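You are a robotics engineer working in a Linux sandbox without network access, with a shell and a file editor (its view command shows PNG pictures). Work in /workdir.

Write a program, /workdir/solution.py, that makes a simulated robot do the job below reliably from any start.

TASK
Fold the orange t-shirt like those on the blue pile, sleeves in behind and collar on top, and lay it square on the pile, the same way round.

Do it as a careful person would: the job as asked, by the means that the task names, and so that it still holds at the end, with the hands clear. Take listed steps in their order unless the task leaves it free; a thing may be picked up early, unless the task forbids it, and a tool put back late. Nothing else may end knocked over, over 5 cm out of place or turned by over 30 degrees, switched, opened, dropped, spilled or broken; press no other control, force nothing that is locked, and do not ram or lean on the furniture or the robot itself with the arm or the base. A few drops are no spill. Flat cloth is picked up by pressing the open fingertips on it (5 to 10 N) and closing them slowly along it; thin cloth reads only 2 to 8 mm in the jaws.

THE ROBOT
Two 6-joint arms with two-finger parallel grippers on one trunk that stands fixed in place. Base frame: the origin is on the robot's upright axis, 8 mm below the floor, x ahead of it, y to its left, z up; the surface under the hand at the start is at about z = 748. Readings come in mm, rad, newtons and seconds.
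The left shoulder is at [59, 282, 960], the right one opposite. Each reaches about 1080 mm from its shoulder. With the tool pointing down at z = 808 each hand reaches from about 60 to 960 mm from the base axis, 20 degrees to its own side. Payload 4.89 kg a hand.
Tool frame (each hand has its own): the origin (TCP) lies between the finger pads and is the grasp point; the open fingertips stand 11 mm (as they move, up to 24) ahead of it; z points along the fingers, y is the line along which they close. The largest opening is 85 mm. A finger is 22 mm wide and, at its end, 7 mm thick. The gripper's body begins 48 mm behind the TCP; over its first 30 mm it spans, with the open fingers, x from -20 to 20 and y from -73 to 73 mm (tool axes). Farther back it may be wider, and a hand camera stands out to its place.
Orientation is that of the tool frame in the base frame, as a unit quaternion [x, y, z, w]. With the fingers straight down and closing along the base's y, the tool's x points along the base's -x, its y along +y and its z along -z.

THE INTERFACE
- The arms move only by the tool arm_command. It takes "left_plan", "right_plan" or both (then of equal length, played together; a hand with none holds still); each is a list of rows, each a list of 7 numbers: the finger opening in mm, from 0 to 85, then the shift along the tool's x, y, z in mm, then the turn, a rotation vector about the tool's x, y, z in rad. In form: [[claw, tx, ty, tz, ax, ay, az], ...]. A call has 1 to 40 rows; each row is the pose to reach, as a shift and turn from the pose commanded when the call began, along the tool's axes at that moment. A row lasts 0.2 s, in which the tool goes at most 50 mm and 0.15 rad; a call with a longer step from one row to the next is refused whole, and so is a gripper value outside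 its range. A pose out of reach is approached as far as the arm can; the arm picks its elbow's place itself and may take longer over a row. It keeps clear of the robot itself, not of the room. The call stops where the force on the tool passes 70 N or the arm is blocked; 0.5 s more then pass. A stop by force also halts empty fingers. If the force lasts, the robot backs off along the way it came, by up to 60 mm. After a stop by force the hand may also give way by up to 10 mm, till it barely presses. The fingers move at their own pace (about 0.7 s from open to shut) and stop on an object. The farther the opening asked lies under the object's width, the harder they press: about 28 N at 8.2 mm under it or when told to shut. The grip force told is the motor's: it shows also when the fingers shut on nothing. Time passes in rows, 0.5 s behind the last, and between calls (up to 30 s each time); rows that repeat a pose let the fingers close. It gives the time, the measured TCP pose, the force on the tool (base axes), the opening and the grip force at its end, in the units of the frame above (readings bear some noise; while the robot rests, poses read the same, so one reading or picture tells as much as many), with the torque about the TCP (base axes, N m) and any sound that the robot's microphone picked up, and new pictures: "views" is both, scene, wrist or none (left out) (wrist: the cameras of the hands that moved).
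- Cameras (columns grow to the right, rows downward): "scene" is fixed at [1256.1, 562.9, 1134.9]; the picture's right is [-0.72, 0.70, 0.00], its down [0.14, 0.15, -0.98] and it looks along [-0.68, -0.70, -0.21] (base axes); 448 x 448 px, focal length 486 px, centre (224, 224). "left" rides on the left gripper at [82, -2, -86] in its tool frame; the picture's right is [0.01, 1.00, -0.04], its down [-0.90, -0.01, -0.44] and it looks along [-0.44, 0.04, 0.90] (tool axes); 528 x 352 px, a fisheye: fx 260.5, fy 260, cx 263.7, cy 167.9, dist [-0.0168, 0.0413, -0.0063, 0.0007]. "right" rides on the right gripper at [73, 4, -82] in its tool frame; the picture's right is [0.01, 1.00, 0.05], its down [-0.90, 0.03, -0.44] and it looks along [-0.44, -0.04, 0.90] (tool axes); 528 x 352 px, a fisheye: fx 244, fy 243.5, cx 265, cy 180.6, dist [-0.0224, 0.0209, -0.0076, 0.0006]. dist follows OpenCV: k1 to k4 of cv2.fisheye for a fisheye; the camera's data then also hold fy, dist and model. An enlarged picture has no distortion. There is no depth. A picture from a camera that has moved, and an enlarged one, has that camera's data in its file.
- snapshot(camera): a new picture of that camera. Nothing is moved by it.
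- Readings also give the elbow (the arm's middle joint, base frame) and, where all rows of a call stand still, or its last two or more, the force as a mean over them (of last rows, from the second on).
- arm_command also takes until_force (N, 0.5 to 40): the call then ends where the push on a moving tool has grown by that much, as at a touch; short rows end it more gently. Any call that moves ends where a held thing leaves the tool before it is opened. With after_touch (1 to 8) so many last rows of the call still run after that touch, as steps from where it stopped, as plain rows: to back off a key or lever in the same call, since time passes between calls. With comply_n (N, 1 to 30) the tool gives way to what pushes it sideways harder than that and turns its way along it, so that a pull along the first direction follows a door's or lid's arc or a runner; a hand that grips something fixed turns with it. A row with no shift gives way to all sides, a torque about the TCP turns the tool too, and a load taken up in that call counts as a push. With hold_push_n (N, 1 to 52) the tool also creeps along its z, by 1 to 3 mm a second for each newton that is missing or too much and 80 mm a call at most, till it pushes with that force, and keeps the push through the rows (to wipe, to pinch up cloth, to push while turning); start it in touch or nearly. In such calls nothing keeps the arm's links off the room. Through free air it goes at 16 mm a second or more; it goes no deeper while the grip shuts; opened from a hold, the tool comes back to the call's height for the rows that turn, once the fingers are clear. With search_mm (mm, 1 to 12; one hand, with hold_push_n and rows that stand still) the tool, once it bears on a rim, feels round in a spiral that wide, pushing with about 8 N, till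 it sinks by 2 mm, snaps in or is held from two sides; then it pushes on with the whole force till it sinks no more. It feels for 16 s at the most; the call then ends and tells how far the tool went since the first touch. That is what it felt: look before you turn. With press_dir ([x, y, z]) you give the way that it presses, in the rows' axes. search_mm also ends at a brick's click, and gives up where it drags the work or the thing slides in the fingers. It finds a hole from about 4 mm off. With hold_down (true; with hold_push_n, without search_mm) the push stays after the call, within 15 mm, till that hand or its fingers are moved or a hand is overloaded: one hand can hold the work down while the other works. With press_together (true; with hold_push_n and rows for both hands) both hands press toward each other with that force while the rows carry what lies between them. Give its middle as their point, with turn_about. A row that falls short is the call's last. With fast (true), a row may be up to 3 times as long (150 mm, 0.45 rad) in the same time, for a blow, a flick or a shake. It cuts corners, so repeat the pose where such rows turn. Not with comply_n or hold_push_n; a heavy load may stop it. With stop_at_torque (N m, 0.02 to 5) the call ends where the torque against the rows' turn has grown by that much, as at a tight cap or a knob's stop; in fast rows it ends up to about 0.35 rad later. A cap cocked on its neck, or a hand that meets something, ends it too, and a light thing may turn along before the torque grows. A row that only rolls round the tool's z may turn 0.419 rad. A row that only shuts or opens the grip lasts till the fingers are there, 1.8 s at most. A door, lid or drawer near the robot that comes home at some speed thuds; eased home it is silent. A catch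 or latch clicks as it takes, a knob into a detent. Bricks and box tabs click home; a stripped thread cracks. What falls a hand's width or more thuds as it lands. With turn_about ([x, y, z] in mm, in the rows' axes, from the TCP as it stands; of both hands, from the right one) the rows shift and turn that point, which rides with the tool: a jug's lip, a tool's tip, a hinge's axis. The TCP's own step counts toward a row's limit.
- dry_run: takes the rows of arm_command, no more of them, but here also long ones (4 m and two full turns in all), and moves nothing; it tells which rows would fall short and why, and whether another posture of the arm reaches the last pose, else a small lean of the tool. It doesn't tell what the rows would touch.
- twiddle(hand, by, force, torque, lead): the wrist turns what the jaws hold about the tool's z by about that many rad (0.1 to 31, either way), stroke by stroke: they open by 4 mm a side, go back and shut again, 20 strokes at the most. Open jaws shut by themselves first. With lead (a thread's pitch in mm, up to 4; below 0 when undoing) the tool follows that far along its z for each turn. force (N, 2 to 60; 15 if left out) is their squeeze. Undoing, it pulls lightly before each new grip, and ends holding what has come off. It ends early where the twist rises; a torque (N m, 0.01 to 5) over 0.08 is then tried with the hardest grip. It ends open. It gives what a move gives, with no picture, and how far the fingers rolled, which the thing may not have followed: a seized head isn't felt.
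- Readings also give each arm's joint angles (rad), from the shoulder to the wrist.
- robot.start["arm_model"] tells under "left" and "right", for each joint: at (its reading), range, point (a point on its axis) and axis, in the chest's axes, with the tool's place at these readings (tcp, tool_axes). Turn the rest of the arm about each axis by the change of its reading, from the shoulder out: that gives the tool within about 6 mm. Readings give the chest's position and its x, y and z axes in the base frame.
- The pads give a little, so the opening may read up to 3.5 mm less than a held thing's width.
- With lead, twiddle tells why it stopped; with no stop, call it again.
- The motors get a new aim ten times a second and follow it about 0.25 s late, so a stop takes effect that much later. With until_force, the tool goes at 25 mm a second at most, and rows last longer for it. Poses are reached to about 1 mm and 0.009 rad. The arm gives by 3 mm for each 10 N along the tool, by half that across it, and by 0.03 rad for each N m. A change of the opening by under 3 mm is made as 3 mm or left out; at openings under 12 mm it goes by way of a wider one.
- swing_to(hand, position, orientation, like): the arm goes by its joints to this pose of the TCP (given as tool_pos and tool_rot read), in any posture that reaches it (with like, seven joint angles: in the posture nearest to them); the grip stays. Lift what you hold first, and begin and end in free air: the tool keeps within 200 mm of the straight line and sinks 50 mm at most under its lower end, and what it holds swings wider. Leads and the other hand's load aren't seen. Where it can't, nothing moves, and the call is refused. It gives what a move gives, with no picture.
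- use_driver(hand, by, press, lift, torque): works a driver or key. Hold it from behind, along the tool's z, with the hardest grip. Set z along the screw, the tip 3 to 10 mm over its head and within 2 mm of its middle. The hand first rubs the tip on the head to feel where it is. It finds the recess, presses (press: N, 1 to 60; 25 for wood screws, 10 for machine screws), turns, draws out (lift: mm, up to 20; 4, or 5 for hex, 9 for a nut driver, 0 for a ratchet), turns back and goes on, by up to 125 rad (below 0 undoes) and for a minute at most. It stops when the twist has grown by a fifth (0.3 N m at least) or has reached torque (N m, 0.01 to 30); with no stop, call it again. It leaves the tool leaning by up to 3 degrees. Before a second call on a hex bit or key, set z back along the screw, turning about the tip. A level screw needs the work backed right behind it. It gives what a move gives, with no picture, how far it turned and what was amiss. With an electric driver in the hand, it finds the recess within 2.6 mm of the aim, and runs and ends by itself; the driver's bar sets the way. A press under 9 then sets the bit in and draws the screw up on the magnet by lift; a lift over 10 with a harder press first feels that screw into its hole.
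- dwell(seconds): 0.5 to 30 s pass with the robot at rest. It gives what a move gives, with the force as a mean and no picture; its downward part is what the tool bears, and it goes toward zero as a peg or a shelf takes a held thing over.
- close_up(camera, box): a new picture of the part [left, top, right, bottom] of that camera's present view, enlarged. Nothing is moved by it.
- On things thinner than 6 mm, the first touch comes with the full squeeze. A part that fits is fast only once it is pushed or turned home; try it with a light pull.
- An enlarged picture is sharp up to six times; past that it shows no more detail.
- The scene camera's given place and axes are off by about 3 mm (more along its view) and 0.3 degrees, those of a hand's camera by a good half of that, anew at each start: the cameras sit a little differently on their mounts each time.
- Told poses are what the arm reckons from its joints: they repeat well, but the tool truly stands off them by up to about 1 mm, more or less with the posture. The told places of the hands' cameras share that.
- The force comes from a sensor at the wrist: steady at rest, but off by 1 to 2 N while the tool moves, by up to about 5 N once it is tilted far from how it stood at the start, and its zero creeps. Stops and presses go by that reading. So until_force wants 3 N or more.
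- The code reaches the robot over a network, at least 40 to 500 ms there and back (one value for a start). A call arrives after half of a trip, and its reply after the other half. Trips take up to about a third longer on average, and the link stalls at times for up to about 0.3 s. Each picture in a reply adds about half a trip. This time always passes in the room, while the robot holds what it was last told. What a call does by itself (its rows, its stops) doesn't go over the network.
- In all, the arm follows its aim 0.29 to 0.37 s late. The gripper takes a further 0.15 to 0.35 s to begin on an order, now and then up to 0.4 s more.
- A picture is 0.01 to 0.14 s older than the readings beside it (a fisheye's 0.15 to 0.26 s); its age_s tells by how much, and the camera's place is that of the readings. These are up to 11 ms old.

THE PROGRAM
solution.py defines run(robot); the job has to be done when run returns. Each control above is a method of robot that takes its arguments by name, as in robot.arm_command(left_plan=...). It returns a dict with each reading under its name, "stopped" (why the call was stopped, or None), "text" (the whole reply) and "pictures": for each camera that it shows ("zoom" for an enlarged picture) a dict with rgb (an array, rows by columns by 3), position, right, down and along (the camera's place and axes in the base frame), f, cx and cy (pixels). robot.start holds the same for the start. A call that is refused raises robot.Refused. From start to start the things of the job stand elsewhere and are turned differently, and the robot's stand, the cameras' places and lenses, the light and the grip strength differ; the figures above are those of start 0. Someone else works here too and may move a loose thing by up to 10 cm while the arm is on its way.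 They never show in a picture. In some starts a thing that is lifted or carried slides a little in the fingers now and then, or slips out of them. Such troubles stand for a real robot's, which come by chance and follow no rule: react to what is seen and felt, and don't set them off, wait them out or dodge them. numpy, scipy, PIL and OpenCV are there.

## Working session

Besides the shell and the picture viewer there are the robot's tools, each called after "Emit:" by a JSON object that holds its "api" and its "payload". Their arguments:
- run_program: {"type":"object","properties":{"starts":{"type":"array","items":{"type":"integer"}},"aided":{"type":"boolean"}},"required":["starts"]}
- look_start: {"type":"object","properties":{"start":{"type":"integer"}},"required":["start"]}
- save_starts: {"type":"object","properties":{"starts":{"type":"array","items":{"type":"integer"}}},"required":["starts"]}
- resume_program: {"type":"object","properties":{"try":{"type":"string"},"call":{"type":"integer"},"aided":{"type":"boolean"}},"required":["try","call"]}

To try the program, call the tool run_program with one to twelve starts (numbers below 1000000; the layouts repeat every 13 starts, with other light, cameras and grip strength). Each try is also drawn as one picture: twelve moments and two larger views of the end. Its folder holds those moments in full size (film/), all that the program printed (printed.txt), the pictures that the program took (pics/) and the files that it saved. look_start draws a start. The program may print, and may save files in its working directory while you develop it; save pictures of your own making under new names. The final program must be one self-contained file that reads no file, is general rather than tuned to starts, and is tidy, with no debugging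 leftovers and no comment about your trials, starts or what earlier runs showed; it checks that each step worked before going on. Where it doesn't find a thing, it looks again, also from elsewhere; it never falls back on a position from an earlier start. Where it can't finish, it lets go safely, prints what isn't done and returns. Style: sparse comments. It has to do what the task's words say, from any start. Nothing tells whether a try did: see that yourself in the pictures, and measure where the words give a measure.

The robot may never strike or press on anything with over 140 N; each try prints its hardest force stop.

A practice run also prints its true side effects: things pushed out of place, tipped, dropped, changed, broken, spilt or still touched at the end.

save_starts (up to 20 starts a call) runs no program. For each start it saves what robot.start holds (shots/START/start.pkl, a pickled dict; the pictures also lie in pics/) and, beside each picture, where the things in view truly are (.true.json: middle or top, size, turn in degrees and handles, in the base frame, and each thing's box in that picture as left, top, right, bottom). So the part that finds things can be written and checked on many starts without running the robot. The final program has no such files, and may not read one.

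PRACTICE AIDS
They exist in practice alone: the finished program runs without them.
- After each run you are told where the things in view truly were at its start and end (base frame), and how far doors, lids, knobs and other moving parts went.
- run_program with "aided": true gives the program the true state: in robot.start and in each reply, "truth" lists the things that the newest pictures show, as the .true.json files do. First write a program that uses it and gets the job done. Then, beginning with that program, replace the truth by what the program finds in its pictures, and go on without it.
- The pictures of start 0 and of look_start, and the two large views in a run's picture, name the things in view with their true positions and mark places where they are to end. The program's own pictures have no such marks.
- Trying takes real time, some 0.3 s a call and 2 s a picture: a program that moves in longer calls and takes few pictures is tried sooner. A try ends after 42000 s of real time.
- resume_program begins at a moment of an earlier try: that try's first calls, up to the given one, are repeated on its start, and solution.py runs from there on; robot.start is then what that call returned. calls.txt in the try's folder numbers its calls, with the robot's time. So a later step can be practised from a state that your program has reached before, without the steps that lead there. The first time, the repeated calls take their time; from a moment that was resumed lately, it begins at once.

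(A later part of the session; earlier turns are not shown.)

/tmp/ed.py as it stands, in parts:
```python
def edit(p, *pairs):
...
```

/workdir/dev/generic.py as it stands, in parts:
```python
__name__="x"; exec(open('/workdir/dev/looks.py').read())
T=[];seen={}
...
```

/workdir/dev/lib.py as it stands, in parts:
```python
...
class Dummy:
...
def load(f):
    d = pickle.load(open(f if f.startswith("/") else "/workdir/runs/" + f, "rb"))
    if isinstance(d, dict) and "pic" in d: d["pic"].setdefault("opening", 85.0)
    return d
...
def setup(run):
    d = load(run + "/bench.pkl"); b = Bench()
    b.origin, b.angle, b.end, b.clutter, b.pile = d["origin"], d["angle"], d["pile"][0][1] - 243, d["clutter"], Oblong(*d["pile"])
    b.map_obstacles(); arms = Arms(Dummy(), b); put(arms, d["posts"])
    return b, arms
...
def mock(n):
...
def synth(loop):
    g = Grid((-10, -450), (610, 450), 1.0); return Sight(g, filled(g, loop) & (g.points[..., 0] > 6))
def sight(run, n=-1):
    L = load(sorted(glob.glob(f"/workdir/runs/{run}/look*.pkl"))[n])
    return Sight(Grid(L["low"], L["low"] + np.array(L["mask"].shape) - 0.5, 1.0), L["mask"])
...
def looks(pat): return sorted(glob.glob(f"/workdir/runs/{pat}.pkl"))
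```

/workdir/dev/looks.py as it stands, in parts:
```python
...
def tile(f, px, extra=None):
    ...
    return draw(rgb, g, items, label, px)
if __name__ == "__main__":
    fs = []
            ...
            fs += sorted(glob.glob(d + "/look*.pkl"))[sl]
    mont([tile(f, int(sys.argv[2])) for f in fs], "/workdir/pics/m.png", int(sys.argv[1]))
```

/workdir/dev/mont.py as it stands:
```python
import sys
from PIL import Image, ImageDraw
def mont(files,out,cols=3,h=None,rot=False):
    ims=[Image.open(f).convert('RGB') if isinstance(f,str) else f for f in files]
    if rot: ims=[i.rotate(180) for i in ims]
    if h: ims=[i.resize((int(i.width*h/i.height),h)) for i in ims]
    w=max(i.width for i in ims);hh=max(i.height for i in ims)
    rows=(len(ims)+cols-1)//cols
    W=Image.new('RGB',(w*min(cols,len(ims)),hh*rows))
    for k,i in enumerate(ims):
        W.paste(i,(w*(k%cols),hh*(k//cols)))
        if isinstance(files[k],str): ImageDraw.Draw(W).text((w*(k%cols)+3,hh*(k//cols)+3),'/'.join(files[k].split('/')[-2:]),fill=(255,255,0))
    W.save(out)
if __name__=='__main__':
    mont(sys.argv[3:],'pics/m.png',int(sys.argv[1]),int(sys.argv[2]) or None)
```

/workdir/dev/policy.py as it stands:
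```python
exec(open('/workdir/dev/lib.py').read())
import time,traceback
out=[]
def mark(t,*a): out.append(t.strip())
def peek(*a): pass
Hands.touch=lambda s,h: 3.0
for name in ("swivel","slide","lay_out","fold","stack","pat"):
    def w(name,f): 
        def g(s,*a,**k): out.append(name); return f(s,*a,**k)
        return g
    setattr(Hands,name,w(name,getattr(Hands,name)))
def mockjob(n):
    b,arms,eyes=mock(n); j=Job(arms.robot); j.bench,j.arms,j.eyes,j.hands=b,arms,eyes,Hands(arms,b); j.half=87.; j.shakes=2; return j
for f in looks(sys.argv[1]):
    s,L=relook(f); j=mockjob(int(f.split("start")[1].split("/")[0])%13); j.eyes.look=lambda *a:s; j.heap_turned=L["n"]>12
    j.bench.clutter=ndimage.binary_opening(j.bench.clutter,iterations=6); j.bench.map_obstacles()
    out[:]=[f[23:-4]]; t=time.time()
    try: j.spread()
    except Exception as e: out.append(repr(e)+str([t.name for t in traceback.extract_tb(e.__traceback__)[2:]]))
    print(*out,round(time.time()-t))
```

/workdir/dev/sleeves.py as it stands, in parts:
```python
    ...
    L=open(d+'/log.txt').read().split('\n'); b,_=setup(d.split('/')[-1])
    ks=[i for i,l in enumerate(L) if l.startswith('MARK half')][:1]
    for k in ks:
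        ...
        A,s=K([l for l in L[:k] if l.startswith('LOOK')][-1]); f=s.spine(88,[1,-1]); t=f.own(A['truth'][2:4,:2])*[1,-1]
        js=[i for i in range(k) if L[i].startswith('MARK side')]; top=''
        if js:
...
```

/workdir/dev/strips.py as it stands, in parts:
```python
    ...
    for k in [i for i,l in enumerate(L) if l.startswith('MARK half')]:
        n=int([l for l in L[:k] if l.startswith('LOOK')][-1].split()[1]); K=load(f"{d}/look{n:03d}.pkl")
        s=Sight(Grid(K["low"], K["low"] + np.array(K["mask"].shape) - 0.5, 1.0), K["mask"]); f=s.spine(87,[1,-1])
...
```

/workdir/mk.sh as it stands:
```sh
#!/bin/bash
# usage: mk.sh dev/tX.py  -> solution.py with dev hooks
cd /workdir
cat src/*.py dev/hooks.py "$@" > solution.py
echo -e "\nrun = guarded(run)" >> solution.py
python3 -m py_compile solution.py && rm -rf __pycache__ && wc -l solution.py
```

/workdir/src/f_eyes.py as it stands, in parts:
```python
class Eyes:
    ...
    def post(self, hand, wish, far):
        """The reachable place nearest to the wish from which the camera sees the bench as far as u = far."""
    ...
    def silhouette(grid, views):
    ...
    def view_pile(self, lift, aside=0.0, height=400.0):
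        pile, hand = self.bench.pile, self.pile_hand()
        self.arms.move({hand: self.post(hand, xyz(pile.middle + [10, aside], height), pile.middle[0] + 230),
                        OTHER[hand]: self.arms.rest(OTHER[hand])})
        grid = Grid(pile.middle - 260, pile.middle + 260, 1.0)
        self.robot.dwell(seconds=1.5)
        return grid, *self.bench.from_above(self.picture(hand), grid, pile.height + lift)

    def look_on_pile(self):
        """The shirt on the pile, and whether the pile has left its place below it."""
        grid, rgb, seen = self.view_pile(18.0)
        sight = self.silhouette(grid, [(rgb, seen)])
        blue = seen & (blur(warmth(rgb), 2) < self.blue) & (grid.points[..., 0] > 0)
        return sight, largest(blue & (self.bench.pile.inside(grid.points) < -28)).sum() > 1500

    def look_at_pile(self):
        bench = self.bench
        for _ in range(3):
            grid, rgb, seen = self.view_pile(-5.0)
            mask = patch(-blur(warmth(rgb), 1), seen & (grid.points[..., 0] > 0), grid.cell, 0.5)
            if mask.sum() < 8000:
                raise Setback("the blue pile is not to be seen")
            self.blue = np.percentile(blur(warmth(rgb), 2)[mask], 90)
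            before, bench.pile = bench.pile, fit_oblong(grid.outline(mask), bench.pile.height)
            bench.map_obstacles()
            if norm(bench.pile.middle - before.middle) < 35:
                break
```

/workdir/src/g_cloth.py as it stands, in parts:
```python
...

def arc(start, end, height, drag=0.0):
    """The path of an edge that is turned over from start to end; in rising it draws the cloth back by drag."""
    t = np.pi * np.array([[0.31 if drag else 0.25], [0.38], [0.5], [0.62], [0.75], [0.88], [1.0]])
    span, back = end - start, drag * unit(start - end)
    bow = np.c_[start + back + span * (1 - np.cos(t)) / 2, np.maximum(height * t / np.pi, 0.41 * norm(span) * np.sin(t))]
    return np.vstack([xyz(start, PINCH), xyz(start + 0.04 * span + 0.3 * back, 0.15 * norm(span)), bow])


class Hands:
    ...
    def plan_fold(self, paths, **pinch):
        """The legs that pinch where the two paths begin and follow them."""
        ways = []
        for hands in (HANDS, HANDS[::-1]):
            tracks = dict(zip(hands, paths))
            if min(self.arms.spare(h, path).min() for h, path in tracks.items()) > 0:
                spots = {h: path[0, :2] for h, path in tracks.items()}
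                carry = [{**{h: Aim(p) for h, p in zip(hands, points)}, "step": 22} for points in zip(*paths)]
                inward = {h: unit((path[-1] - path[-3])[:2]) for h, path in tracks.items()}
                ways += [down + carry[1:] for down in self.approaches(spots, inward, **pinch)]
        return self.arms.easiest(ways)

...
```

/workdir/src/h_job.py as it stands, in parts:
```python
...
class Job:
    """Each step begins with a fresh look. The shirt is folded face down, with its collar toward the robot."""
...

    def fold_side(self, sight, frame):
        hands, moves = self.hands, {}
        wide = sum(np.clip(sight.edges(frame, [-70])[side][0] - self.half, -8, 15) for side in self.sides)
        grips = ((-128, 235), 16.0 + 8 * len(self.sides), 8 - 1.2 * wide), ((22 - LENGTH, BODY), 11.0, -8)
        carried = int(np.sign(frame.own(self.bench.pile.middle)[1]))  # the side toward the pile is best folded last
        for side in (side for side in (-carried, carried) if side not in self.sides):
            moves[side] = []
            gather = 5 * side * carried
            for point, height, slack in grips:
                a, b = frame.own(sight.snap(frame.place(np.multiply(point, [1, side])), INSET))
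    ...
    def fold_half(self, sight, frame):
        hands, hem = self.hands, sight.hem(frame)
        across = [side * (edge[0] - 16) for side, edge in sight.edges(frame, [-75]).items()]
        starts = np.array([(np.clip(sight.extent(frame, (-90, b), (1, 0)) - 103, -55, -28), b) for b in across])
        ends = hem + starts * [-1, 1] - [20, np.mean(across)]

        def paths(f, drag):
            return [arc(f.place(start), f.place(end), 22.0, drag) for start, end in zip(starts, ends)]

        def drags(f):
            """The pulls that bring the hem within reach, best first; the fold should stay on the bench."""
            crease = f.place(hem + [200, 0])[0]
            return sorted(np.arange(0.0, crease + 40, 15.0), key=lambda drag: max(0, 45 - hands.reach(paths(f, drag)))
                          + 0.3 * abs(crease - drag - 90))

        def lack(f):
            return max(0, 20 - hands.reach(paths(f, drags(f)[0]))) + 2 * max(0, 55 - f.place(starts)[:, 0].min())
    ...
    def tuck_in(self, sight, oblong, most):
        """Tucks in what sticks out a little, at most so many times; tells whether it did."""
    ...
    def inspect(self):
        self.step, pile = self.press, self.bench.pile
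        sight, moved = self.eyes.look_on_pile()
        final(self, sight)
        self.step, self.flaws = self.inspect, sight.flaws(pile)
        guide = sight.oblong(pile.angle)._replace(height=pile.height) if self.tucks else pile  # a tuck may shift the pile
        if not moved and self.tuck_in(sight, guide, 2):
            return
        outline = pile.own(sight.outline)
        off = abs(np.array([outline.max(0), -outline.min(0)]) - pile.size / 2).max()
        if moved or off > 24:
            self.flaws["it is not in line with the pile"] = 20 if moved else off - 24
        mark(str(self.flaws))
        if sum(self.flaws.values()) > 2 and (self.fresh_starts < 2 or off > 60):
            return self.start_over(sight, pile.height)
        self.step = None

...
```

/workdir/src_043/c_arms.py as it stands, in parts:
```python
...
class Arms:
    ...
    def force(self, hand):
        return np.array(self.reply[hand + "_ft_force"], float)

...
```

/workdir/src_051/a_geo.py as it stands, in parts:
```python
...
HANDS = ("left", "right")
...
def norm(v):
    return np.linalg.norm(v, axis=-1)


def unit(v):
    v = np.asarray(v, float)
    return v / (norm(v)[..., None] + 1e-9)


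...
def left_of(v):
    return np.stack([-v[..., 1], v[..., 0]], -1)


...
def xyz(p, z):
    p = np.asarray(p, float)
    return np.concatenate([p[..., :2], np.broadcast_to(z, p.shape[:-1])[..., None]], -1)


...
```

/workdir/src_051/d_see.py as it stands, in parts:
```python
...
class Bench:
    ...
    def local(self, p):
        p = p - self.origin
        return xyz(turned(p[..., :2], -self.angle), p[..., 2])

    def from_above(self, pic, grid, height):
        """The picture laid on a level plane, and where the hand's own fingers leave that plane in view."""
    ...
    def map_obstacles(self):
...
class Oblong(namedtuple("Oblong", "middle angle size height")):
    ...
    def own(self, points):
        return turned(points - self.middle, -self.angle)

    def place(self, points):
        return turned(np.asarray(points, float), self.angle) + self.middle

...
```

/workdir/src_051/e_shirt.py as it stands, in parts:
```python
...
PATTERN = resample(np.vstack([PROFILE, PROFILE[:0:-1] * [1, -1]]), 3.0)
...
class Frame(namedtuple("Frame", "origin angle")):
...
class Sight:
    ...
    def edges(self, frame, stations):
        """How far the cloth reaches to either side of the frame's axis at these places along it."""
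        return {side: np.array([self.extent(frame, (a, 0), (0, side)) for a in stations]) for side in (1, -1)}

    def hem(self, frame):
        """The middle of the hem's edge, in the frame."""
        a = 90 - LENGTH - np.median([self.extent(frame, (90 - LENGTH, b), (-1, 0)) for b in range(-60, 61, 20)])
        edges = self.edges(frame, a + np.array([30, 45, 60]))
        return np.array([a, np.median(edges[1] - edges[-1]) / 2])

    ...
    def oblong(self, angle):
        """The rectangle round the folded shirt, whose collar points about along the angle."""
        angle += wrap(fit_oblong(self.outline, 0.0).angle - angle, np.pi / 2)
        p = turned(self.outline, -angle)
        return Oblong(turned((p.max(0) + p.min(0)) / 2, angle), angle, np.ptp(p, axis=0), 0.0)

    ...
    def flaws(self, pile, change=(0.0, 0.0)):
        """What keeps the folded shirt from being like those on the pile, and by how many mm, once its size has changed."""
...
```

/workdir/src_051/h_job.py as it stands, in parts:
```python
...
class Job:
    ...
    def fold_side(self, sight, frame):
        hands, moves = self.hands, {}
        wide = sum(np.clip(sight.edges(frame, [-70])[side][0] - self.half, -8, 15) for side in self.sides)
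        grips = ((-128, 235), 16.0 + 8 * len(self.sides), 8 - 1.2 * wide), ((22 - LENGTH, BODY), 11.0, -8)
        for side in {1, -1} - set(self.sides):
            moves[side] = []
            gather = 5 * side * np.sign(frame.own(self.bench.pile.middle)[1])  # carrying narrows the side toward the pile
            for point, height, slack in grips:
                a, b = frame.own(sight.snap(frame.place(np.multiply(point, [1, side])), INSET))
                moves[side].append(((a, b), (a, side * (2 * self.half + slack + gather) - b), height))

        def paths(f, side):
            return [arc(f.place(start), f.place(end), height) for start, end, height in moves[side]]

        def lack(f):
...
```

```bash
cd /workdir && cp src_051/h_job.py src/h_job.py && cd dev && python3 - <<'E'
from ed import edit
edit('g_cloth.py',
('''def arc(start, end, height, drag=0.0):
    """The path of an edge that is turned over from start to end; in rising it draws the cloth back by drag."""
    t = np.pi * np.array([[0.31 if drag else 0.25], [0.38], [0.5], [0.62], [0.75], [0.88], [1.0]])
    span, back = end - start, drag * unit(start - end)
    bow = np.c_[start + back + span * (1 - np.cos(t)) / 2, np.maximum(height * t / np.pi, 0.41 * norm(span) * np.sin(t))]
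''','''def arc(start, end, height, drag=0.0, swerve=0.0):
    """The path of an edge that is turned over from start to end.

    In rising it draws the cloth back by drag; in falling it runs ahead and swings to its left by swerve.
    """
    aside = swerve * np.c_[[0, 0, 0, 1, 1, 0.6, 0]]
    t = np.pi * np.c_[[0.31 if drag else 0.25, 0.38, 0.5, 0.62, 0.75, 0.88, 1]] + abs(aside) / 160
    span, back = end - start, drag * unit(start - end)
    bow = np.c_[start + back + span * (1 - np.cos(t)) / 2 + aside * left_of(unit(span)),
                np.maximum(height * t / np.pi, 0.41 * norm(span) * np.sin(t))]
'''),
("inward = {h: unit((path[-1] - path[-3])[:2]) for h, path in tracks.items()}","inward = {h: unit((path[-1] - path[4])[:2]) for h, path in tracks.items()}"))
edit('f_eyes.py',
('''self.post(hand, xyz(pile.middle + [10, aside], height), pile.middle[0] + 230)''','''self.post(hand, xyz(pile.place([0, aside]) + [10, 0], height), pile.middle[0] + 230)'''),
('''    def look_at_pile(self):
''','''    def droop(self, from_above):
        """How far cloth hangs down the pile's open side: seen from there, it stands out farther than from above."""
        pile, stations = self.bench.pile, range(-60, 61, 10)
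        side = np.sign(pile.own(pile.middle * [1, 0])[1])
        grid, *view = self.view_pile(0.0, 340.0 * side, 240.0)
        slanted = self.silhouette(grid, [view])
        return 1.25 * np.sort(slanted.edges(pile, stations)[side] - from_above.edges(pile, stations)[side])[-2]

    def look_at_pile(self):
'''))
edit('h_job.py',
('''    def fold_side(self, sight, frame):
''','''    def pile_side(self, frame):
        return np.sign(frame.own(self.bench.pile.middle)[1])

    def fold_side(self, sight, frame):
'''),
("gather = 5 * side * np.sign(frame.own(self.bench.pile.middle)[1])  #","gather = 5 * side * self.pile_side(frame)  #"),
('''        ends = hem + starts * [-1, 1] - [20, np.mean(across)]

        def paths(f, drag):
            return [arc(f.place(start), f.place(end), 22.0, drag) for start, end in zip(starts, ends)]
''','''        # The upper sleeve dangles. Unless the shirt will be carried by its side, it is laid well inward, which shifts the hem.
        loose = self.sides[-1] * (self.sides[-1] != self.pile_side(frame))
        ends = hem + starts * [-1, 1] - [20, np.mean(across) - 6 * loose]

        def paths(f, drag):
            return [arc(f.place(start), f.place(end), 22.0, drag, 38.0 * loose * (loose * start[1] > 0))
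                    for start, end in zip(starts, ends)]
'''),
('''        guide = sight.oblong(pile.angle)._replace(height=pile.height) if self.tucks else pile  # a tuck may shift the pile
        if not moved and self.tuck_in(sight, guide, 2):
            return
''','''        droop = self.eyes.droop(sight)
        mark(f"droop {droop:.0f}")
        guide = sight.oblong(pile.angle)._replace(height=pile.height) if self.tucks else pile  # a tuck may shift the pile
        if droop > 11:
            self.flaws["a sleeve hangs out"] = droop
        elif not moved and self.tuck_in(sight, guide, 2):
            return
'''))
E
cd .. && cat > /tmp/x.py <<'E'
import sys,os; sys.argv=['','none']
exec(open('/workdir/dev/policy.py').read())
for n,sides in ((2,[1,-1]),(2,[-1,1])):
    j=mockjob(n); j.bench.clutter=ndimage.binary_opening(j.bench.clutter,iterations=6); j.bench.map_obstacles()
    f=Frame(np.array([25.,50]),np.pi); P=PATTERN[abs(PATTERN[:,1])<92]; s=synth(f.place(P)); j.sides=sides
    def fold(legs,*a,**k):
        for l in legs[2:]: print([l[h].tip.round().astype(int).tolist() for h in HANDS])
        return True
    j.hands.fold=fold; j.fold_half(s,f); print()
# droop on recorded pictures
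for run in ('052_start198','052_start208'):
    d='/workdir/runs/'+run; b,arms=setup(run); arms.move=lambda *a,**k:True
    n=[int(l.split()[1]) for l in open(d+'/log.txt') if l.startswith('SIDEVIEW')][0]
    class R: dwell=lambda s,seconds:0
    e=Eyes(R(),arms,b); e.blue=-0.2; q=[n+1,n]; e.picture=lambda h:load(glob.glob(f'{d}/p{q.pop(0):03d}_*')[0])['pic']
    print(run,e.droop(e.look_on_pile()[0]))
E
python3 /tmp/x.py; sed -n '/def inspect/,/def start_over/p' src/h_job.py
```

```text
[[53, 124, 0], [53, -24, 0]]
[[2, 124, 60], [2, -25, 60]]
[[-84, 122, 137], [-84, -27, 137]]
[[-45, 123, 153], [-45, -26, 153]]
[[29, 124, 165], [29, -25, 165]]
[[146, 88, 135], [103, -24, 153]]
[[202, 89, 86], [172, -23, 117]]
[[225, 104, 38], [216, -22, 61]]
[[231, 127, 22], [231, -22, 22]]

[[53, 124, 0], [53, -24, 0]]
[[2, 125, 60], [2, -24, 60]]
[[-84, 125, 136], [-84, -24, 136]]
[[-45, 125, 153], [-45, -24, 153]]
[[29, 124, 165], [29, -24, 165]]
[[103, 124, 153], [103, -25, 153]]
[[172, 124, 117], [172, -25, 117]]
[[216, 124, 61], [216, -25, 61]]
[[231, 124, 22], [231, -25, 22]]

052_start198 15.0
052_start208 0.0
    def inspect(self):
        self.step, pile = self.press, self.bench.pile
        sight, moved = self.eyes.look_on_pile()
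        final(self, sight)
        self.step, self.flaws = self.inspect, sight.flaws(pile)
        droop = self.eyes.droop(sight)
        mark(f"droop {droop:.0f}")
        guide = sight.oblong(pile.angle)._replace(height=pile.height) if self.tucks else pile  # a tuck may shift the pile
        if droop > 11:
            self.flaws["a sleeve hangs out"] = droop
        elif not moved and self.tuck_in(sight, guide, 2):
            return
        outline = pile.own(sight.outline)
        off = abs(np.array([outline.max(0), -outline.min(0)]) - pile.size / 2).max()
        if moved or off > 24:
            self.flaws["it is not in line with the pile"] = 20 if moved else off - 24
        mark(str(self.flaws))
        if sum(self.flaws.values()) > 2 and (self.fresh_starts < 2 or off > 60):
            return self.start_over(sight, pile.height)
        self.step = None

    def start_over(self, sight, floor):
```

```bash
cd /workdir && cat > dev/force.py <<'E'

_droop = Eyes.droop
FORCED = []
def _droop2(self, s):
    d = _droop(self, s); t = self.bench.local(np.array(self.truth["own_corners"], float))[2:4]; p = self.bench.pile
    print(f"droop {d:.0f} tips", p.own(t[:, :2])[:, 1].round(), (t[:, 2] - p.height).round())
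    if FORCED: return d
    FORCED.append(1)
    return 99.0
Eyes.droop = _droop2
_so = Job.start_over
def _so2(self, *a):
    FORCED.append(1)
    if self.fresh_starts: raise RuntimeError("would start over again")
    _so(self, *a)
Job.start_over = _so2
CAP = 1350
E
N="range(13)" python3 dev/ideal.py | cut -c1-170 && ./mk.sh dev/force.py && cat > /tmp/x.py <<'E'
exec(open('/workdir/dev/lib.py').read()); exec(open('/workdir/dev/force.py').read())
run='052_start198'; d='/workdir/runs/'+run; b,arms,e=mock(3)
b,arms=setup(run); arms.move=lambda *a,**k:True
n=55
class R: dwell=lambda s,seconds:0
j=Job(Dummy()); e=Eyes(R(),arms,b); j.bench,j.arms,j.eyes,j.hands=b,arms,e,Hands(arms,b); e.blue=-0.2; q=[n+1,n,n+1,n]
def pic(h):
    D=load(glob.glob(f'{d}/p{q.pop(0):03d}_*')[0]); e.truth=[o for o in D['truth'] if o['name'][0]=='o'][0]; return D['pic']
e.picture=pic; mark=lambda *a:print(a[0]); final=lambda *a:0; j.start_over=lambda *a:print('start over')
j.inspect(); j.inspect()
E
python3 /tmp/x.py
```

```text
0 48.0 2h[ -3. 138.]-5 side 2h[ -3. -37.]-5 side pat 1h[ 47. -38.]-5 half 303 pat 1h[-182.  -28.]-5 stack [ 0. -0.][ 0. -0.] pat 18
1 22.0 side 2h[ 25. -78.]0 side pat half 288 pat 1h[-188.  -82.]-0 stack [-0.  -0.2][0. 0.] pat 15
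2 52.0 side side pat half 213 pat stack [ 0.3 -0. ][0.3 0.2] pat 9
3 38.0 side 2h[ 25. 188.]0 side pat half 168 pat stack [ 0. -0.][ 0. -0.] pat 10
4 54.0 side 2h[  25. -121.]0 side pat half 198 pat 1h[-130.  -85.]9 stack [ 0. -0.][ 0. -0.] pat 14
5 -30.0 side 2h[25. 70.]0 side pat half 168 pat stack [ 0. -0.][ 0. -0.] pat 10
6 18.0 side 2h[-6. 83.]7 side pat 2h[ 40. 102.]7 half 168 pat stack [ 0. -0.][ 0. -0.] pat 13
7 -2.0 side 2h[ 25. 173.]0 side pat half 168 pat stack [ 0. -0.][ 0. -0.] pat 9
8 58.0 side 2h[ 25. 233.]0 side pat half 168 pat stack [ 0. -0.][ 0. -0.] pat 9
9 42.0 side 2h[  25. -133.]0 side pat half 213 pat 1h[-134.  -52.]0 stack [ 0.1 -0.3][0.1 0.2] pat 14
10 74.0 side 2h[-14. -76.]9 side pat 1h[ 36. -69.]9 half 243 pat 1h[-145.  -32.]2 stack [ 0. -0.][ 0. -0.] pat 17
11 54.0 side side pat half 168 pat stack [ 0. -0.][0.  0.2] pat 9
12 -24.0 2h[-10. -59.]0 side 2h[ -2. 100.]-9 side pat 2h[ 34. 135.]-9 half 183 pat stack [ 0. -0.][ 0. -0.] pat 15
1841 solution.py
droop 15 tips [-64. 106.] [  9. -14.]
droop 99
{'it is too large': np.float64(2.355332492142793), 'something sticks out': np.float64(0.3153520063470978), 'a sleeve hangs out': 99.0}
start over
droop 15 tips [-64. 106.] [  9. -14.]
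droop 15
{'it is too large': np.float64(2.355332492142793), 'something sticks out': np.float64(0.3153520063470978), 'a sleeve hangs out': np.float64(15.0)}
start over
```

```bash
cd /workdir && rm -rf src_053 && cp -r src src_053
```

```text
(no output)
```

Emit:
{"api": "run_program", "payload": {"starts": [210,211,212,213,214,215,217,218,219,220,221,222], "aided": true}}

```text
start 210: the program ran to its end; ended at 1034 s after 360 calls; force stops 0; side effects: none; picture: runs/053_start210/film.png
truly, at the start (base frame, mm): orange t-shirt middle [771.0, 229.0, 768.0], its own corners (two of the hem, then the upper outer ends) [[789.0, 233.0, 744.0], [730.0, 263.0, 744.0], [692.0, 282.0, 748.0], [866.0, 203.0, 743.0]], the middle of its top edge [708.0, 326.0, 744.0], 24% lying open; shade ring middle [575.0, 554.0, 751.0], turned 86.0 degrees; shade ring middle [449.0, 487.0, 751.0], turned 21.0 degrees; enamel shade middle [468.0, 665.0, 756.0], turned 78.0 degrees; shade ring middle [629.0, 621.0, 751.0], turned 16.0 degrees; enamel shade middle [348.0, 791.0, 756.0], turned -4.0 degrees; light bar middle [487.0, 899.0, 781.0], turned -59.0 degrees
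truly, at the end (base frame, mm): orange t-shirt middle [676.0, 337.0, 757.0], its own corners (two of the hem, then the upper outer ends) [[737.0, 399.0, 748.0], [749.0, 374.0, 750.0], [676.0, 370.0, 763.0], [711.0, 343.0, 751.0]], the middle of its top edge [752.0, 344.0, 767.0], 26% lying open
FINAL far/left [14.  7.] near/right [ 0. 12.] size [226. 192.] turn -6 top 35
droop -5 tips [-2. 81.] [ 8. 11.]
The fold is not neat enough; opening the shirt again.
EXC RuntimeError would start over again ['run:1690', 'put_on_pile:1610', '_so2:1836']

start 211: the program ran to its end; ended at 1002 s after 405 calls; force stops 0; side effects: none; picture: runs/053_start211/film.png
truly, at the start (base frame, mm): orange t-shirt middle [759.0, 43.0, 773.0], its own corners (two of the hem, then the upper outer ends) [[778.0, 43.0, 748.0], [728.0, 87.0, 748.0], [695.0, 114.0, 752.0], [845.0, -5.0, 748.0]], the middle of its top edge [722.0, 152.0, 748.0], 24% lying open; shade ring middle [687.0, 388.0, 756.0], turned -22.0 degrees; shade ring middle [565.0, 413.0, 756.0], turned 20.0 degrees; folded blue t-shirt middle [845.0, -293.0, 778.0], turned -78.0 degrees; folded blue t-shirt middle [857.0, -299.0, 757.0], turned -81.0 degrees; enamel shade middle [648.0, 552.0, 760.0], turned 16.0 degrees; shade ring middle [801.0, 478.0, 756.0], turned -45.0 degrees
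truly, at the end (base frame, mm): orange t-shirt middle [834.0, -297.0, 801.0], its own corners (two of the hem, then the upper outer ends) [[909.0, -268.0, 802.0], [913.0, -330.0, 796.0], [883.0, -378.0, 801.0], [803.0, -232.0, 797.0]], the middle of its top edge [949.0, -272.0, 790.0], 28% lying open; shade ring middle [565.0, 413.0, 756.0], turned 20.0 degrees; enamel shade middle [648.0, 552.0, 760.0], turned 16.0 degrees; shade ring middle [687.0, 388.0, 756.0], turned -22.0 degrees
FINAL far/left [13.  2.] near/right [ 1. 15.] size [222. 188.] turn -6 top 30
droop 4 tips [-66. -57.] [ 8. 21.]
The fold is not neat enough; opening the shirt again.
Setback: the right hand holds no cloth
FINAL far/left [6. 0.] near/right [4. 5.] size [229. 186.] turn -3 top 29
droop -5 tips [-87.  72.] [12.  8.]
Done: the folded shirt lies square on the pile.

start 212: the program ran to its end; ended at 951 s after 364 calls; force stops 0; side effects: none; picture: runs/053_start212/film.png
truly, at the start (base frame, mm): orange t-shirt middle [850.0, -173.0, 771.0], its own corners (two of the hem, then the upper outer ends) [[869.0, -177.0, 747.0], [829.0, -124.0, 747.0], [803.0, -90.0, 751.0], [924.0, -239.0, 746.0]], the middle of its top edge [838.0, -58.0, 747.0], 24% lying open; folded blue t-shirt middle [742.0, -498.0, 777.0], turned -95.0 degrees; folded blue t-shirt middle [752.0, -506.0, 755.0], turned -97.0 degrees; shade ring middle [703.0, 231.0, 754.0], turned 40.0 degrees; shade ring middle [776.0, 199.0, 754.0], turned -41.0 degrees
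truly, at the end (base frame, mm): orange t-shirt middle [731.0, -496.0, 800.0], its own corners (two of the hem, then the upper outer ends) [[815.0, -495.0, 801.0], [792.0, -515.0, 796.0], [783.0, -497.0, 795.0], [728.0, -458.0, 796.0]], the middle of its top edge [840.0, -507.0, 790.0], 26% lying open
FINAL far/left [11.  3.] near/right [ 2. 11.] size [225. 197.] turn -4 top 33
droop -6 tips [25. 63.] [15. 10.]
The fold is not neat enough; opening the shirt again.
FINAL far/left [10. 12.] near/right [4. 5.] size [229. 192.] turn -5 top 33
droop -9 tips [ 9. 48.] [ 9. 10.]
FINAL far/left [ 7. -1.] near/right [4. 5.] size [232. 192.] turn -2 top 33
droop -10 tips [ 9. 43.] [ 9. 10.]
Done: the folded shirt lies square on the pile.

start 213: the program ran to its end; ended at 805 s after 314 calls; force stops 0; side effects: none; picture: runs/053_start213/film.png
truly, at the start (base frame, mm): orange t-shirt middle [846.0, -219.0, 767.0], its own corners (two of the hem, then the upper outer ends) [[856.0, -235.0, 742.0], [865.0, -169.0, 743.0], [870.0, -127.0, 747.0], [853.0, -317.0, 742.0]], the middle of its top edge [917.0, -128.0, 743.0], 24% lying open; folded blue t-shirt middle [679.0, -598.0, 772.0], turned -103.0 degrees; folded blue t-shirt middle [688.0, -608.0, 751.0], turned -106.0 degrees; shade ring middle [749.0, 100.0, 750.0], turned -4.0 degrees
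truly, at the end (base frame, mm): orange t-shirt middle [672.0, -594.0, 796.0], its own corners (two of the hem, then the upper outer ends) [[766.0, -567.0, 787.0], [742.0, -636.0, 795.0], [650.0, -687.0, 789.0], [676.0, -496.0, 787.0]], the middle of its top edge [778.0, -618.0, 784.0], 27% lying open; folded blue t-shirt middle [679.0, -598.0, 772.0], turned -103.0 degrees
FINAL far/left [5. 2.] near/right [0. 4.] size [226. 191.] turn -0 top 33
droop -5 tips [-91. -29.] [13. 12.]
The fold is not neat enough; opening the shirt again.
FINAL far/left [ 9. 12.] near/right [-7.  2.] size [223. 199.] turn 1 top 34
droop 0 tips [-90. 102.] [8. 6.]
Done: the folded shirt lies square on the pile.

start 214: the program ran to its end; ended at 726 s after 295 calls; force stops 0; side effects: none; picture: runs/053_start214/film.png
truly, at the start (base frame, mm): orange t-shirt middle [749.0, 13.0, 767.0], its own corners (two of the hem, then the upper outer ends) [[763.0, 0.0, 743.0], [752.0, 66.0, 743.0], [744.0, 107.0, 747.0], [785.0, -79.0, 742.0]], the middle of its top edge [789.0, 120.0, 743.0], 24% lying open; folded blue t-shirt middle [714.0, -375.0, 773.0], turned -98.0 degrees; shade ring middle [713.0, 406.0, 750.0], turned 23.0 degrees; folded blue t-shirt middle [724.0, -384.0, 751.0], turned -100.0 degrees; shade ring middle [788.0, 353.0, 750.0], turned 18.0 degrees
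truly, at the end (base frame, mm): orange t-shirt middle [806.0, 0.0, 757.0], its own corners (two of the hem, then the upper outer ends) [[885.0, 58.0, 746.0], [861.0, -55.0, 745.0], [841.0, -6.0, 746.0], [868.0, 64.0, 756.0]], the middle of its top edge [926.0, 1.0, 752.0], 27% lying open
FINAL far/left [ 5. 10.] near/right [ 2. -1.] size [224. 192.] turn 2 top 36
droop -4 tips [40. 87.] [19. 11.]
The fold is not neat enough; opening the shirt again.
EXC RuntimeError would start over again ['run:1690', 'put_on_pile:1610', '_so2:1836']

start 215: the program ran to its end; ended at 1259 s after 455 calls; force stops 0; side effects: none; picture: runs/053_start215/film.png
truly, at the start (base frame, mm): orange t-shirt middle [786.0, 75.0, 775.0], its own corners (two of the hem, then the upper outer ends) [[804.0, 70.0, 750.0], [767.0, 125.0, 750.0], [742.0, 160.0, 754.0], [857.0, 7.0, 750.0]], the middle of its top edge [778.0, 190.0, 750.0], 24% lying open; folded blue t-shirt middle [834.0, -314.0, 780.0], turned -82.0 degrees; shade ring middle [641.0, 442.0, 758.0], turned -38.0 degrees; folded blue t-shirt middle [845.0, -320.0, 759.0], turned -85.0 degrees; shade ring middle [721.0, 385.0, 758.0], turned 4.0 degrees; enamel shade middle [697.0, 543.0, 762.0], turned 50.0 degrees; shade ring middle [827.0, 419.0, 758.0], turned 1.0 degrees
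truly, at the end (base frame, mm): orange t-shirt middle [824.0, -313.0, 802.0], its own corners (two of the hem, then the upper outer ends) [[901.0, -282.0, 797.0], [902.0, -363.0, 800.0], [884.0, -377.0, 800.0], [803.0, -208.0, 777.0]], the middle of its top edge [939.0, -298.0, 792.0], 30% lying open; shade ring middle [641.0, 442.0, 758.0], turned -38.0 degrees; folded blue t-shirt middle [834.0, -314.0, 780.0], turned -82.0 degrees; folded blue t-shirt middle [845.0, -320.0, 759.0], turned -85.0 degrees; enamel shade middle [697.0, 543.0, 762.0], turned 50.0 degrees
FINAL far/left [6. 9.] near/right [ 1. 13.] size [229. 205.] turn -2 top 30
droop 2 tips [-16. -29.] [ 5. 17.]
The fold is not neat enough; opening the shirt again.
FINAL far/left [ 7. 15.] near/right [4. 8.] size [232. 202.] turn -4 top 30
droop 21 tips [-67. 112.] [ 10. -13.]
EXC RuntimeError would start over again ['run:1690', 'inspect:1665', '_so2:1836']

start 217: the program ran to its end; ended at 1144 s after 427 calls; force stops 0; side effects: none; picture: runs/053_start217/film.png
truly, at the start (base frame, mm): orange t-shirt middle [767.0, 367.0, 761.0], its own corners (two of the hem, then the upper outer ends) [[786.0, 367.0, 736.0], [734.0, 408.0, 736.0], [700.0, 434.0, 740.0], [856.0, 323.0, 736.0]], the middle of its top edge [725.0, 474.0, 736.0], 24% lying open; shade ring middle [506.0, 643.0, 744.0], turned 59.0 degrees; shade ring middle [439.0, 594.0, 744.0], turned -26.0 degrees; shade ring middle [564.0, 694.0, 744.0], turned 1.0 degrees; enamel shade middle [376.0, 749.0, 748.0], turned 24.0 degrees; folded blue t-shirt middle [900.0, 49.0, 766.0], turned -58.0 degrees; folded blue t-shirt middle [913.0, 47.0, 745.0], turned -61.0 degrees
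truly, at the end (base frame, mm): orange t-shirt middle [889.0, 44.0, 788.0], its own corners (two of the hem, then the upper outer ends) [[947.0, 126.0, 789.0], [970.0, 54.0, 784.0], [886.0, 98.0, 795.0], [841.0, 116.0, 781.0]], the middle of its top edge [987.0, 107.0, 782.0], 28% lying open; shade ring middle [439.0, 594.0, 744.0], turned -26.0 degrees; shade ring middle [506.0, 643.0, 744.0], turned 59.0 degrees; shade ring middle [564.0, 694.0, 744.0], turned 1.0 degrees; enamel shade middle [376.0, 749.0, 748.0], turned 24.0 degrees
FINAL far/left [ 1. 15.] near/right [8. 0.] size [226. 192.] turn 3 top 36
droop -8 tips [55. 24.] [29.  9.]
The fold is not neat enough; opening the shirt again.
FINAL far/left [ 4. 26.] near/right [6. 5.] size [229. 202.] turn 5 top 33
droop -2 tips [53. 96.] [19.  5.]
FINAL far/left [3. 9.] near/right [6. 7.] size [232. 188.] turn 3 top 33
droop -2 tips [51. 90.] [19.  5.]
Done: the folded shirt lies square on the pile.

start 218: the program ran to its end; ended at 1033 s after 412 calls; force stops 0; side effects: none; picture: runs/053_start218/film.png
truly, at the start (base frame, mm): orange t-shirt middle [835.0, -235.0, 774.0], its own corners (two of the hem, then the upper outer ends) [[853.0, -242.0, 750.0], [819.0, -184.0, 750.0], [797.0, -148.0, 754.0], [902.0, -308.0, 749.0]], the middle of its top edge [834.0, -120.0, 750.0], 24% lying open; shade ring middle [776.0, 228.0, 757.0], turned -3.0 degrees; folded blue t-shirt middle [763.0, -537.0, 780.0], turned -100.0 degrees; folded blue t-shirt middle [772.0, -547.0, 758.0], turned -103.0 degrees; shade ring middle [865.0, 158.0, 757.0], turned -7.0 degrees
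truly, at the end (base frame, mm): orange t-shirt middle [751.0, -539.0, 803.0], its own corners (two of the hem, then the upper outer ends) [[833.0, -527.0, 799.0], [826.0, -583.0, 797.0], [740.0, -628.0, 803.0], [771.0, -557.0, 799.0]], the middle of its top edge [859.0, -563.0, 792.0], 27% lying open
FINAL far/left [14. 30.] near/right [-1.  3.] size [221. 205.] turn -7 top 34
droop 31 tips [-31. 114.] [  9. -22.]
The fold is not neat enough; opening the shirt again.
FINAL far/left [-0.  4.] near/right [2. 5.] size [217. 191.] turn -1 top 34
droop 4 tips [-90. -15.] [13.  9.]
Done: the folded shirt lies square on the pile.

start 219: the program ran to its end; ended at 995 s after 356 calls; force stops 0; side effects: none; picture: runs/053_start219/film.png
truly, at the start (base frame, mm): orange t-shirt middle [828.0, -228.0, 756.0], its own corners (two of the hem, then the upper outer ends) [[847.0, -231.0, 731.0], [801.0, -182.0, 732.0], [772.0, -152.0, 736.0], [909.0, -286.0, 731.0]], the middle of its top edge [802.0, -116.0, 732.0], 24% lying open; folded blue t-shirt middle [739.0, -555.0, 761.0], turned -92.0 degrees; folded blue t-shirt middle [750.0, -563.0, 740.0], turned -95.0 degrees; shade ring middle [672.0, 166.0, 739.0], turned 30.0 degrees; shade ring middle [749.0, 166.0, 739.0], turned 0.0 degrees; enamel shade middle [738.0, 314.0, 743.0], turned -4.0 degrees
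truly, at the end (base frame, mm): orange t-shirt middle [795.0, -164.0, 742.0], its own corners (two of the hem, then the upper outer ends) [[877.0, -148.0, 748.0], [869.0, -202.0, 740.0], [802.0, -271.0, 732.0], [811.0, -163.0, 735.0]], the middle of its top edge [904.0, -184.0, 732.0], 27% lying open
FINAL far/left [-4. 13.] near/right [-1.  9.] size [214. 208.] turn -1 top 36
droop 2 tips [18. 65.] [ 7. 11.]
The fold is not neat enough; opening the shirt again.
EXC RuntimeError would start over again ['run:1690', 'put_on_pile:1610', '_so2:1836']

start 220: the program ran to its end; ended at 994 s after 377 calls; force stops 0; side effects: none; picture: runs/053_start220/film.png
truly, at the start (base frame, mm): orange t-shirt middle [913.0, -241.0, 761.0], its own corners (two of the hem, then the upper outer ends) [[928.0, -253.0, 737.0], [914.0, -187.0, 737.0], [905.0, -146.0, 741.0], [951.0, -332.0, 736.0]], the middle of its top edge [950.0, -132.0, 737.0], 24% lying open; shade ring middle [720.0, 101.0, 744.0], turned -57.0 degrees
truly, at the end (base frame, mm): orange t-shirt middle [744.0, -608.0, 789.0], its own corners (two of the hem, then the upper outer ends) [[815.0, -617.0, 790.0], [790.0, -704.0, 778.0], [747.0, -695.0, 790.0], [781.0, -498.0, 758.0]], the middle of its top edge [839.0, -650.0, 779.0], 28% lying open; folded blue t-shirt middle [745.0, -615.0, 767.0], turned -99.0 degrees; folded blue t-shirt middle [754.0, -624.0, 745.0], turned -101.0 degrees; shade ring middle [838.0, 65.0, 744.0], turned -21.0 degrees
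FINAL far/left [ 2. 15.] near/right [3. 6.] size [222. 202.] turn -1 top 33
droop 12 tips [-51. 104.] [10. -7.]
The fold is not neat enough; opening the shirt again.
Setback: the right hand holds no cloth
FINAL far/left [13. 21.] near/right [-11.  10.] size [218. 208.] turn -5 top 35
droop 32 tips [-77. 123.] [ 14. -18.]
EXC RuntimeError would start over again ['run:1690', 'inspect:1665', '_so2:1836']

start 221: the program ran to its end; ended at 1299 s after 484 calls; force stops 0; side effects: none; picture: runs/053_start221/film.png
truly, at the start (base frame, mm): orange t-shirt middle [906.0, -282.0, 774.0], its own corners (two of the hem, then the upper outer ends) [[920.0, -295.0, 749.0], [911.0, -229.0, 749.0], [904.0, -187.0, 753.0], [938.0, -375.0, 749.0]], the middle of its top edge [950.0, -176.0, 749.0], 24% lying open; shade ring middle [767.0, 145.0, 757.0], turned 34.0 degrees; enamel shade middle [840.0, 265.0, 761.0], turned -52.0 degrees; shade ring middle [874.0, 114.0, 757.0], turned -17.0 degrees; enamel shade middle [890.0, 436.0, 761.0], turned -10.0 degrees; shade ring middle [999.0, 124.0, 757.0], turned -46.0 degrees; folded blue t-shirt middle [751.0, -605.0, 779.0], turned -101.0 degrees
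truly, at the end (base frame, mm): orange t-shirt middle [782.0, -309.0, 760.0], its own corners (two of the hem, then the upper outer ends) [[871.0, -324.0, 752.0], [830.0, -375.0, 760.0], [812.0, -373.0, 758.0], [794.0, -212.0, 749.0]], the middle of its top edge [905.0, -321.0, 750.0], 28% lying open
FINAL far/left [ 1. 10.] near/right [1. 2.] size [216. 193.] turn -2 top 32
droop 12 tips [24. 30.] [ 7. 14.]
The fold is not neat enough; opening the shirt again.
EXC RuntimeError would start over again ['run:1690', 'put_on_pile:1610', '_so2:1836']

start 222: the program ran to its end; ended at 933 s after 367 calls; force stops 0; side effects: none; picture: runs/053_start222/film.png
truly, at the start (base frame, mm): orange t-shirt middle [824.0, -247.0, 760.0], its own corners (two of the hem, then the upper outer ends) [[830.0, -265.0, 736.0], [852.0, -202.0, 736.0], [864.0, -162.0, 740.0], [811.0, -345.0, 736.0]], the middle of its top edge [910.0, -172.0, 736.0], 24% lying open; folded blue t-shirt middle [591.0, -539.0, 766.0], turned -130.0 degrees; folded blue t-shirt middle [594.0, -552.0, 745.0], turned -133.0 degrees
truly, at the end (base frame, mm): orange t-shirt middle [583.0, -524.0, 789.0], its own corners (two of the hem, then the upper outer ends) [[669.0, -542.0, 780.0], [621.0, -590.0, 784.0], [592.0, -603.0, 788.0], [615.0, -453.0, 789.0]], the middle of its top edge [671.0, -592.0, 778.0], 28% lying open; folded blue t-shirt middle [591.0, -539.0, 766.0], turned -130.0 degrees; folded blue t-shirt middle [594.0, -552.0, 745.0], turned -133.0 degrees
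FINAL far/left [-11.   2.] near/right [ 8. -2.] size [215. 182.] turn 3 top 34
droop 1 tips [-37.  -6.] [19. 16.]
The fold is not neat enough; opening the shirt again.
FINAL far/left [ 3. 14.] near/right [1. 5.] size [221. 205.] turn -3 top 34
droop 9 tips [-45.  85.] [12. 13.]
Done: the folded shirt lies square on the pile.
```

```bash
cd /workdir; python3 dev/sleeves.py '053*'; for n in 210 214 219 221; do grep -h "MARK {" runs/053_start$n/log.txt | tail -1 | sed 's/np.float64//g' | cut -c1-150; done; cat > dev/atts.py <<'E'
# atts.py cols px run:attempt ...  -> flat, strip, packet looks of that attempt
import sys; args=sys.argv[1:]
src=open('/workdir/dev/looks.py').read(); exec(src[:src.index('if __name__')])
ims=[]
for a in args[2:]:
    run,k=a.split(':'); d='/workdir/runs/'+run; L=open(d+'/log.txt').read().split('\n'); cur=None; atts=[]; s=[]; nxt=False
    for l in L:
        if l.startswith('LOOK'):
            cur=int(l.split()[1])
            if nxt: atts.append(s[-3:]+[cur]); s=[]; nxt=False
        if l.startswith('MARK side'): s.append(cur)
        if l.startswith('MARK half'): s.append(cur); nxt=True
    ims+=[tile(f'{d}/look{n:03d}.pkl',int(args[1])) for n in atts[int(k)]]
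mont(ims,'/workdir/pics/m.png',int(args[0]))
E
python3 dev/atts.py 8 240 $(for n in 210 214 219 221 215 220 211 212 213 217 218 222; do echo 053_start$n:-1; done) && echo ok
```

```text
210 top L R [-92, 2] [23, 6] -2   L [-119, -65] [-44, 73] 81 drag 200
211 top R R [-111, 44] [18, -58] -66   L [-98, -45] [30, -47] -57 drag 162
212 top L R [-112, 20] [24, 24] 24   L [-117, -67] [-28, 49] 62 drag 175
213 top R R [-113, 57] [-28, -78] -92   L [-97, -21] [20, -21] -29 drag 174
214 top L R [-106, 31] [21, 25] 40   L [-108, -45] [-17, 72] 86 drag 160
215 top R R [-92, 32] [37, -15] -15   L [-97, -43] [36, -42] -28 drag 161
217 top L R [-114, 39] [12, 58] 55   L [-105, -53] [-15, 7] 24 drag 243
218 top L R [-95, 23] [35, -32] -30   L [-90, 1] [-49, 73] 113 drag 235
219 top L R [-87, 3] [22, 12] 17   L [-121, -12] [-2, 51] 64 drag 147
220 top R R [-101, 8] [-15, -45] -51   L [-85, -5] [-14, 84] 105 drag 167
221 top L R [-89, 11] [-31, 4] 24   L [-84, 2] [-7, 5] 30 drag 300
222 top L R [-55, -21] [74, -45] -37   L [-132, -34] [-72, 4] -6 drag 248
MARK {'it is too large': (3.542594278972473), 'it is not square': (1.979485583296725), 'its collar is off the middle': (0.6573720794538715)}
MARK {'its collar is off the middle': (2.358326884577302)}
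MARK {'it is too large': (4.548544416679874), 'something sticks out': (1.0280625603435567)}
MARK {'it is too large': (3.638977324022875), 'it is not square': (2.186878526684377), 'its collar is off the middle': (10.66439810053489)}
ok
```

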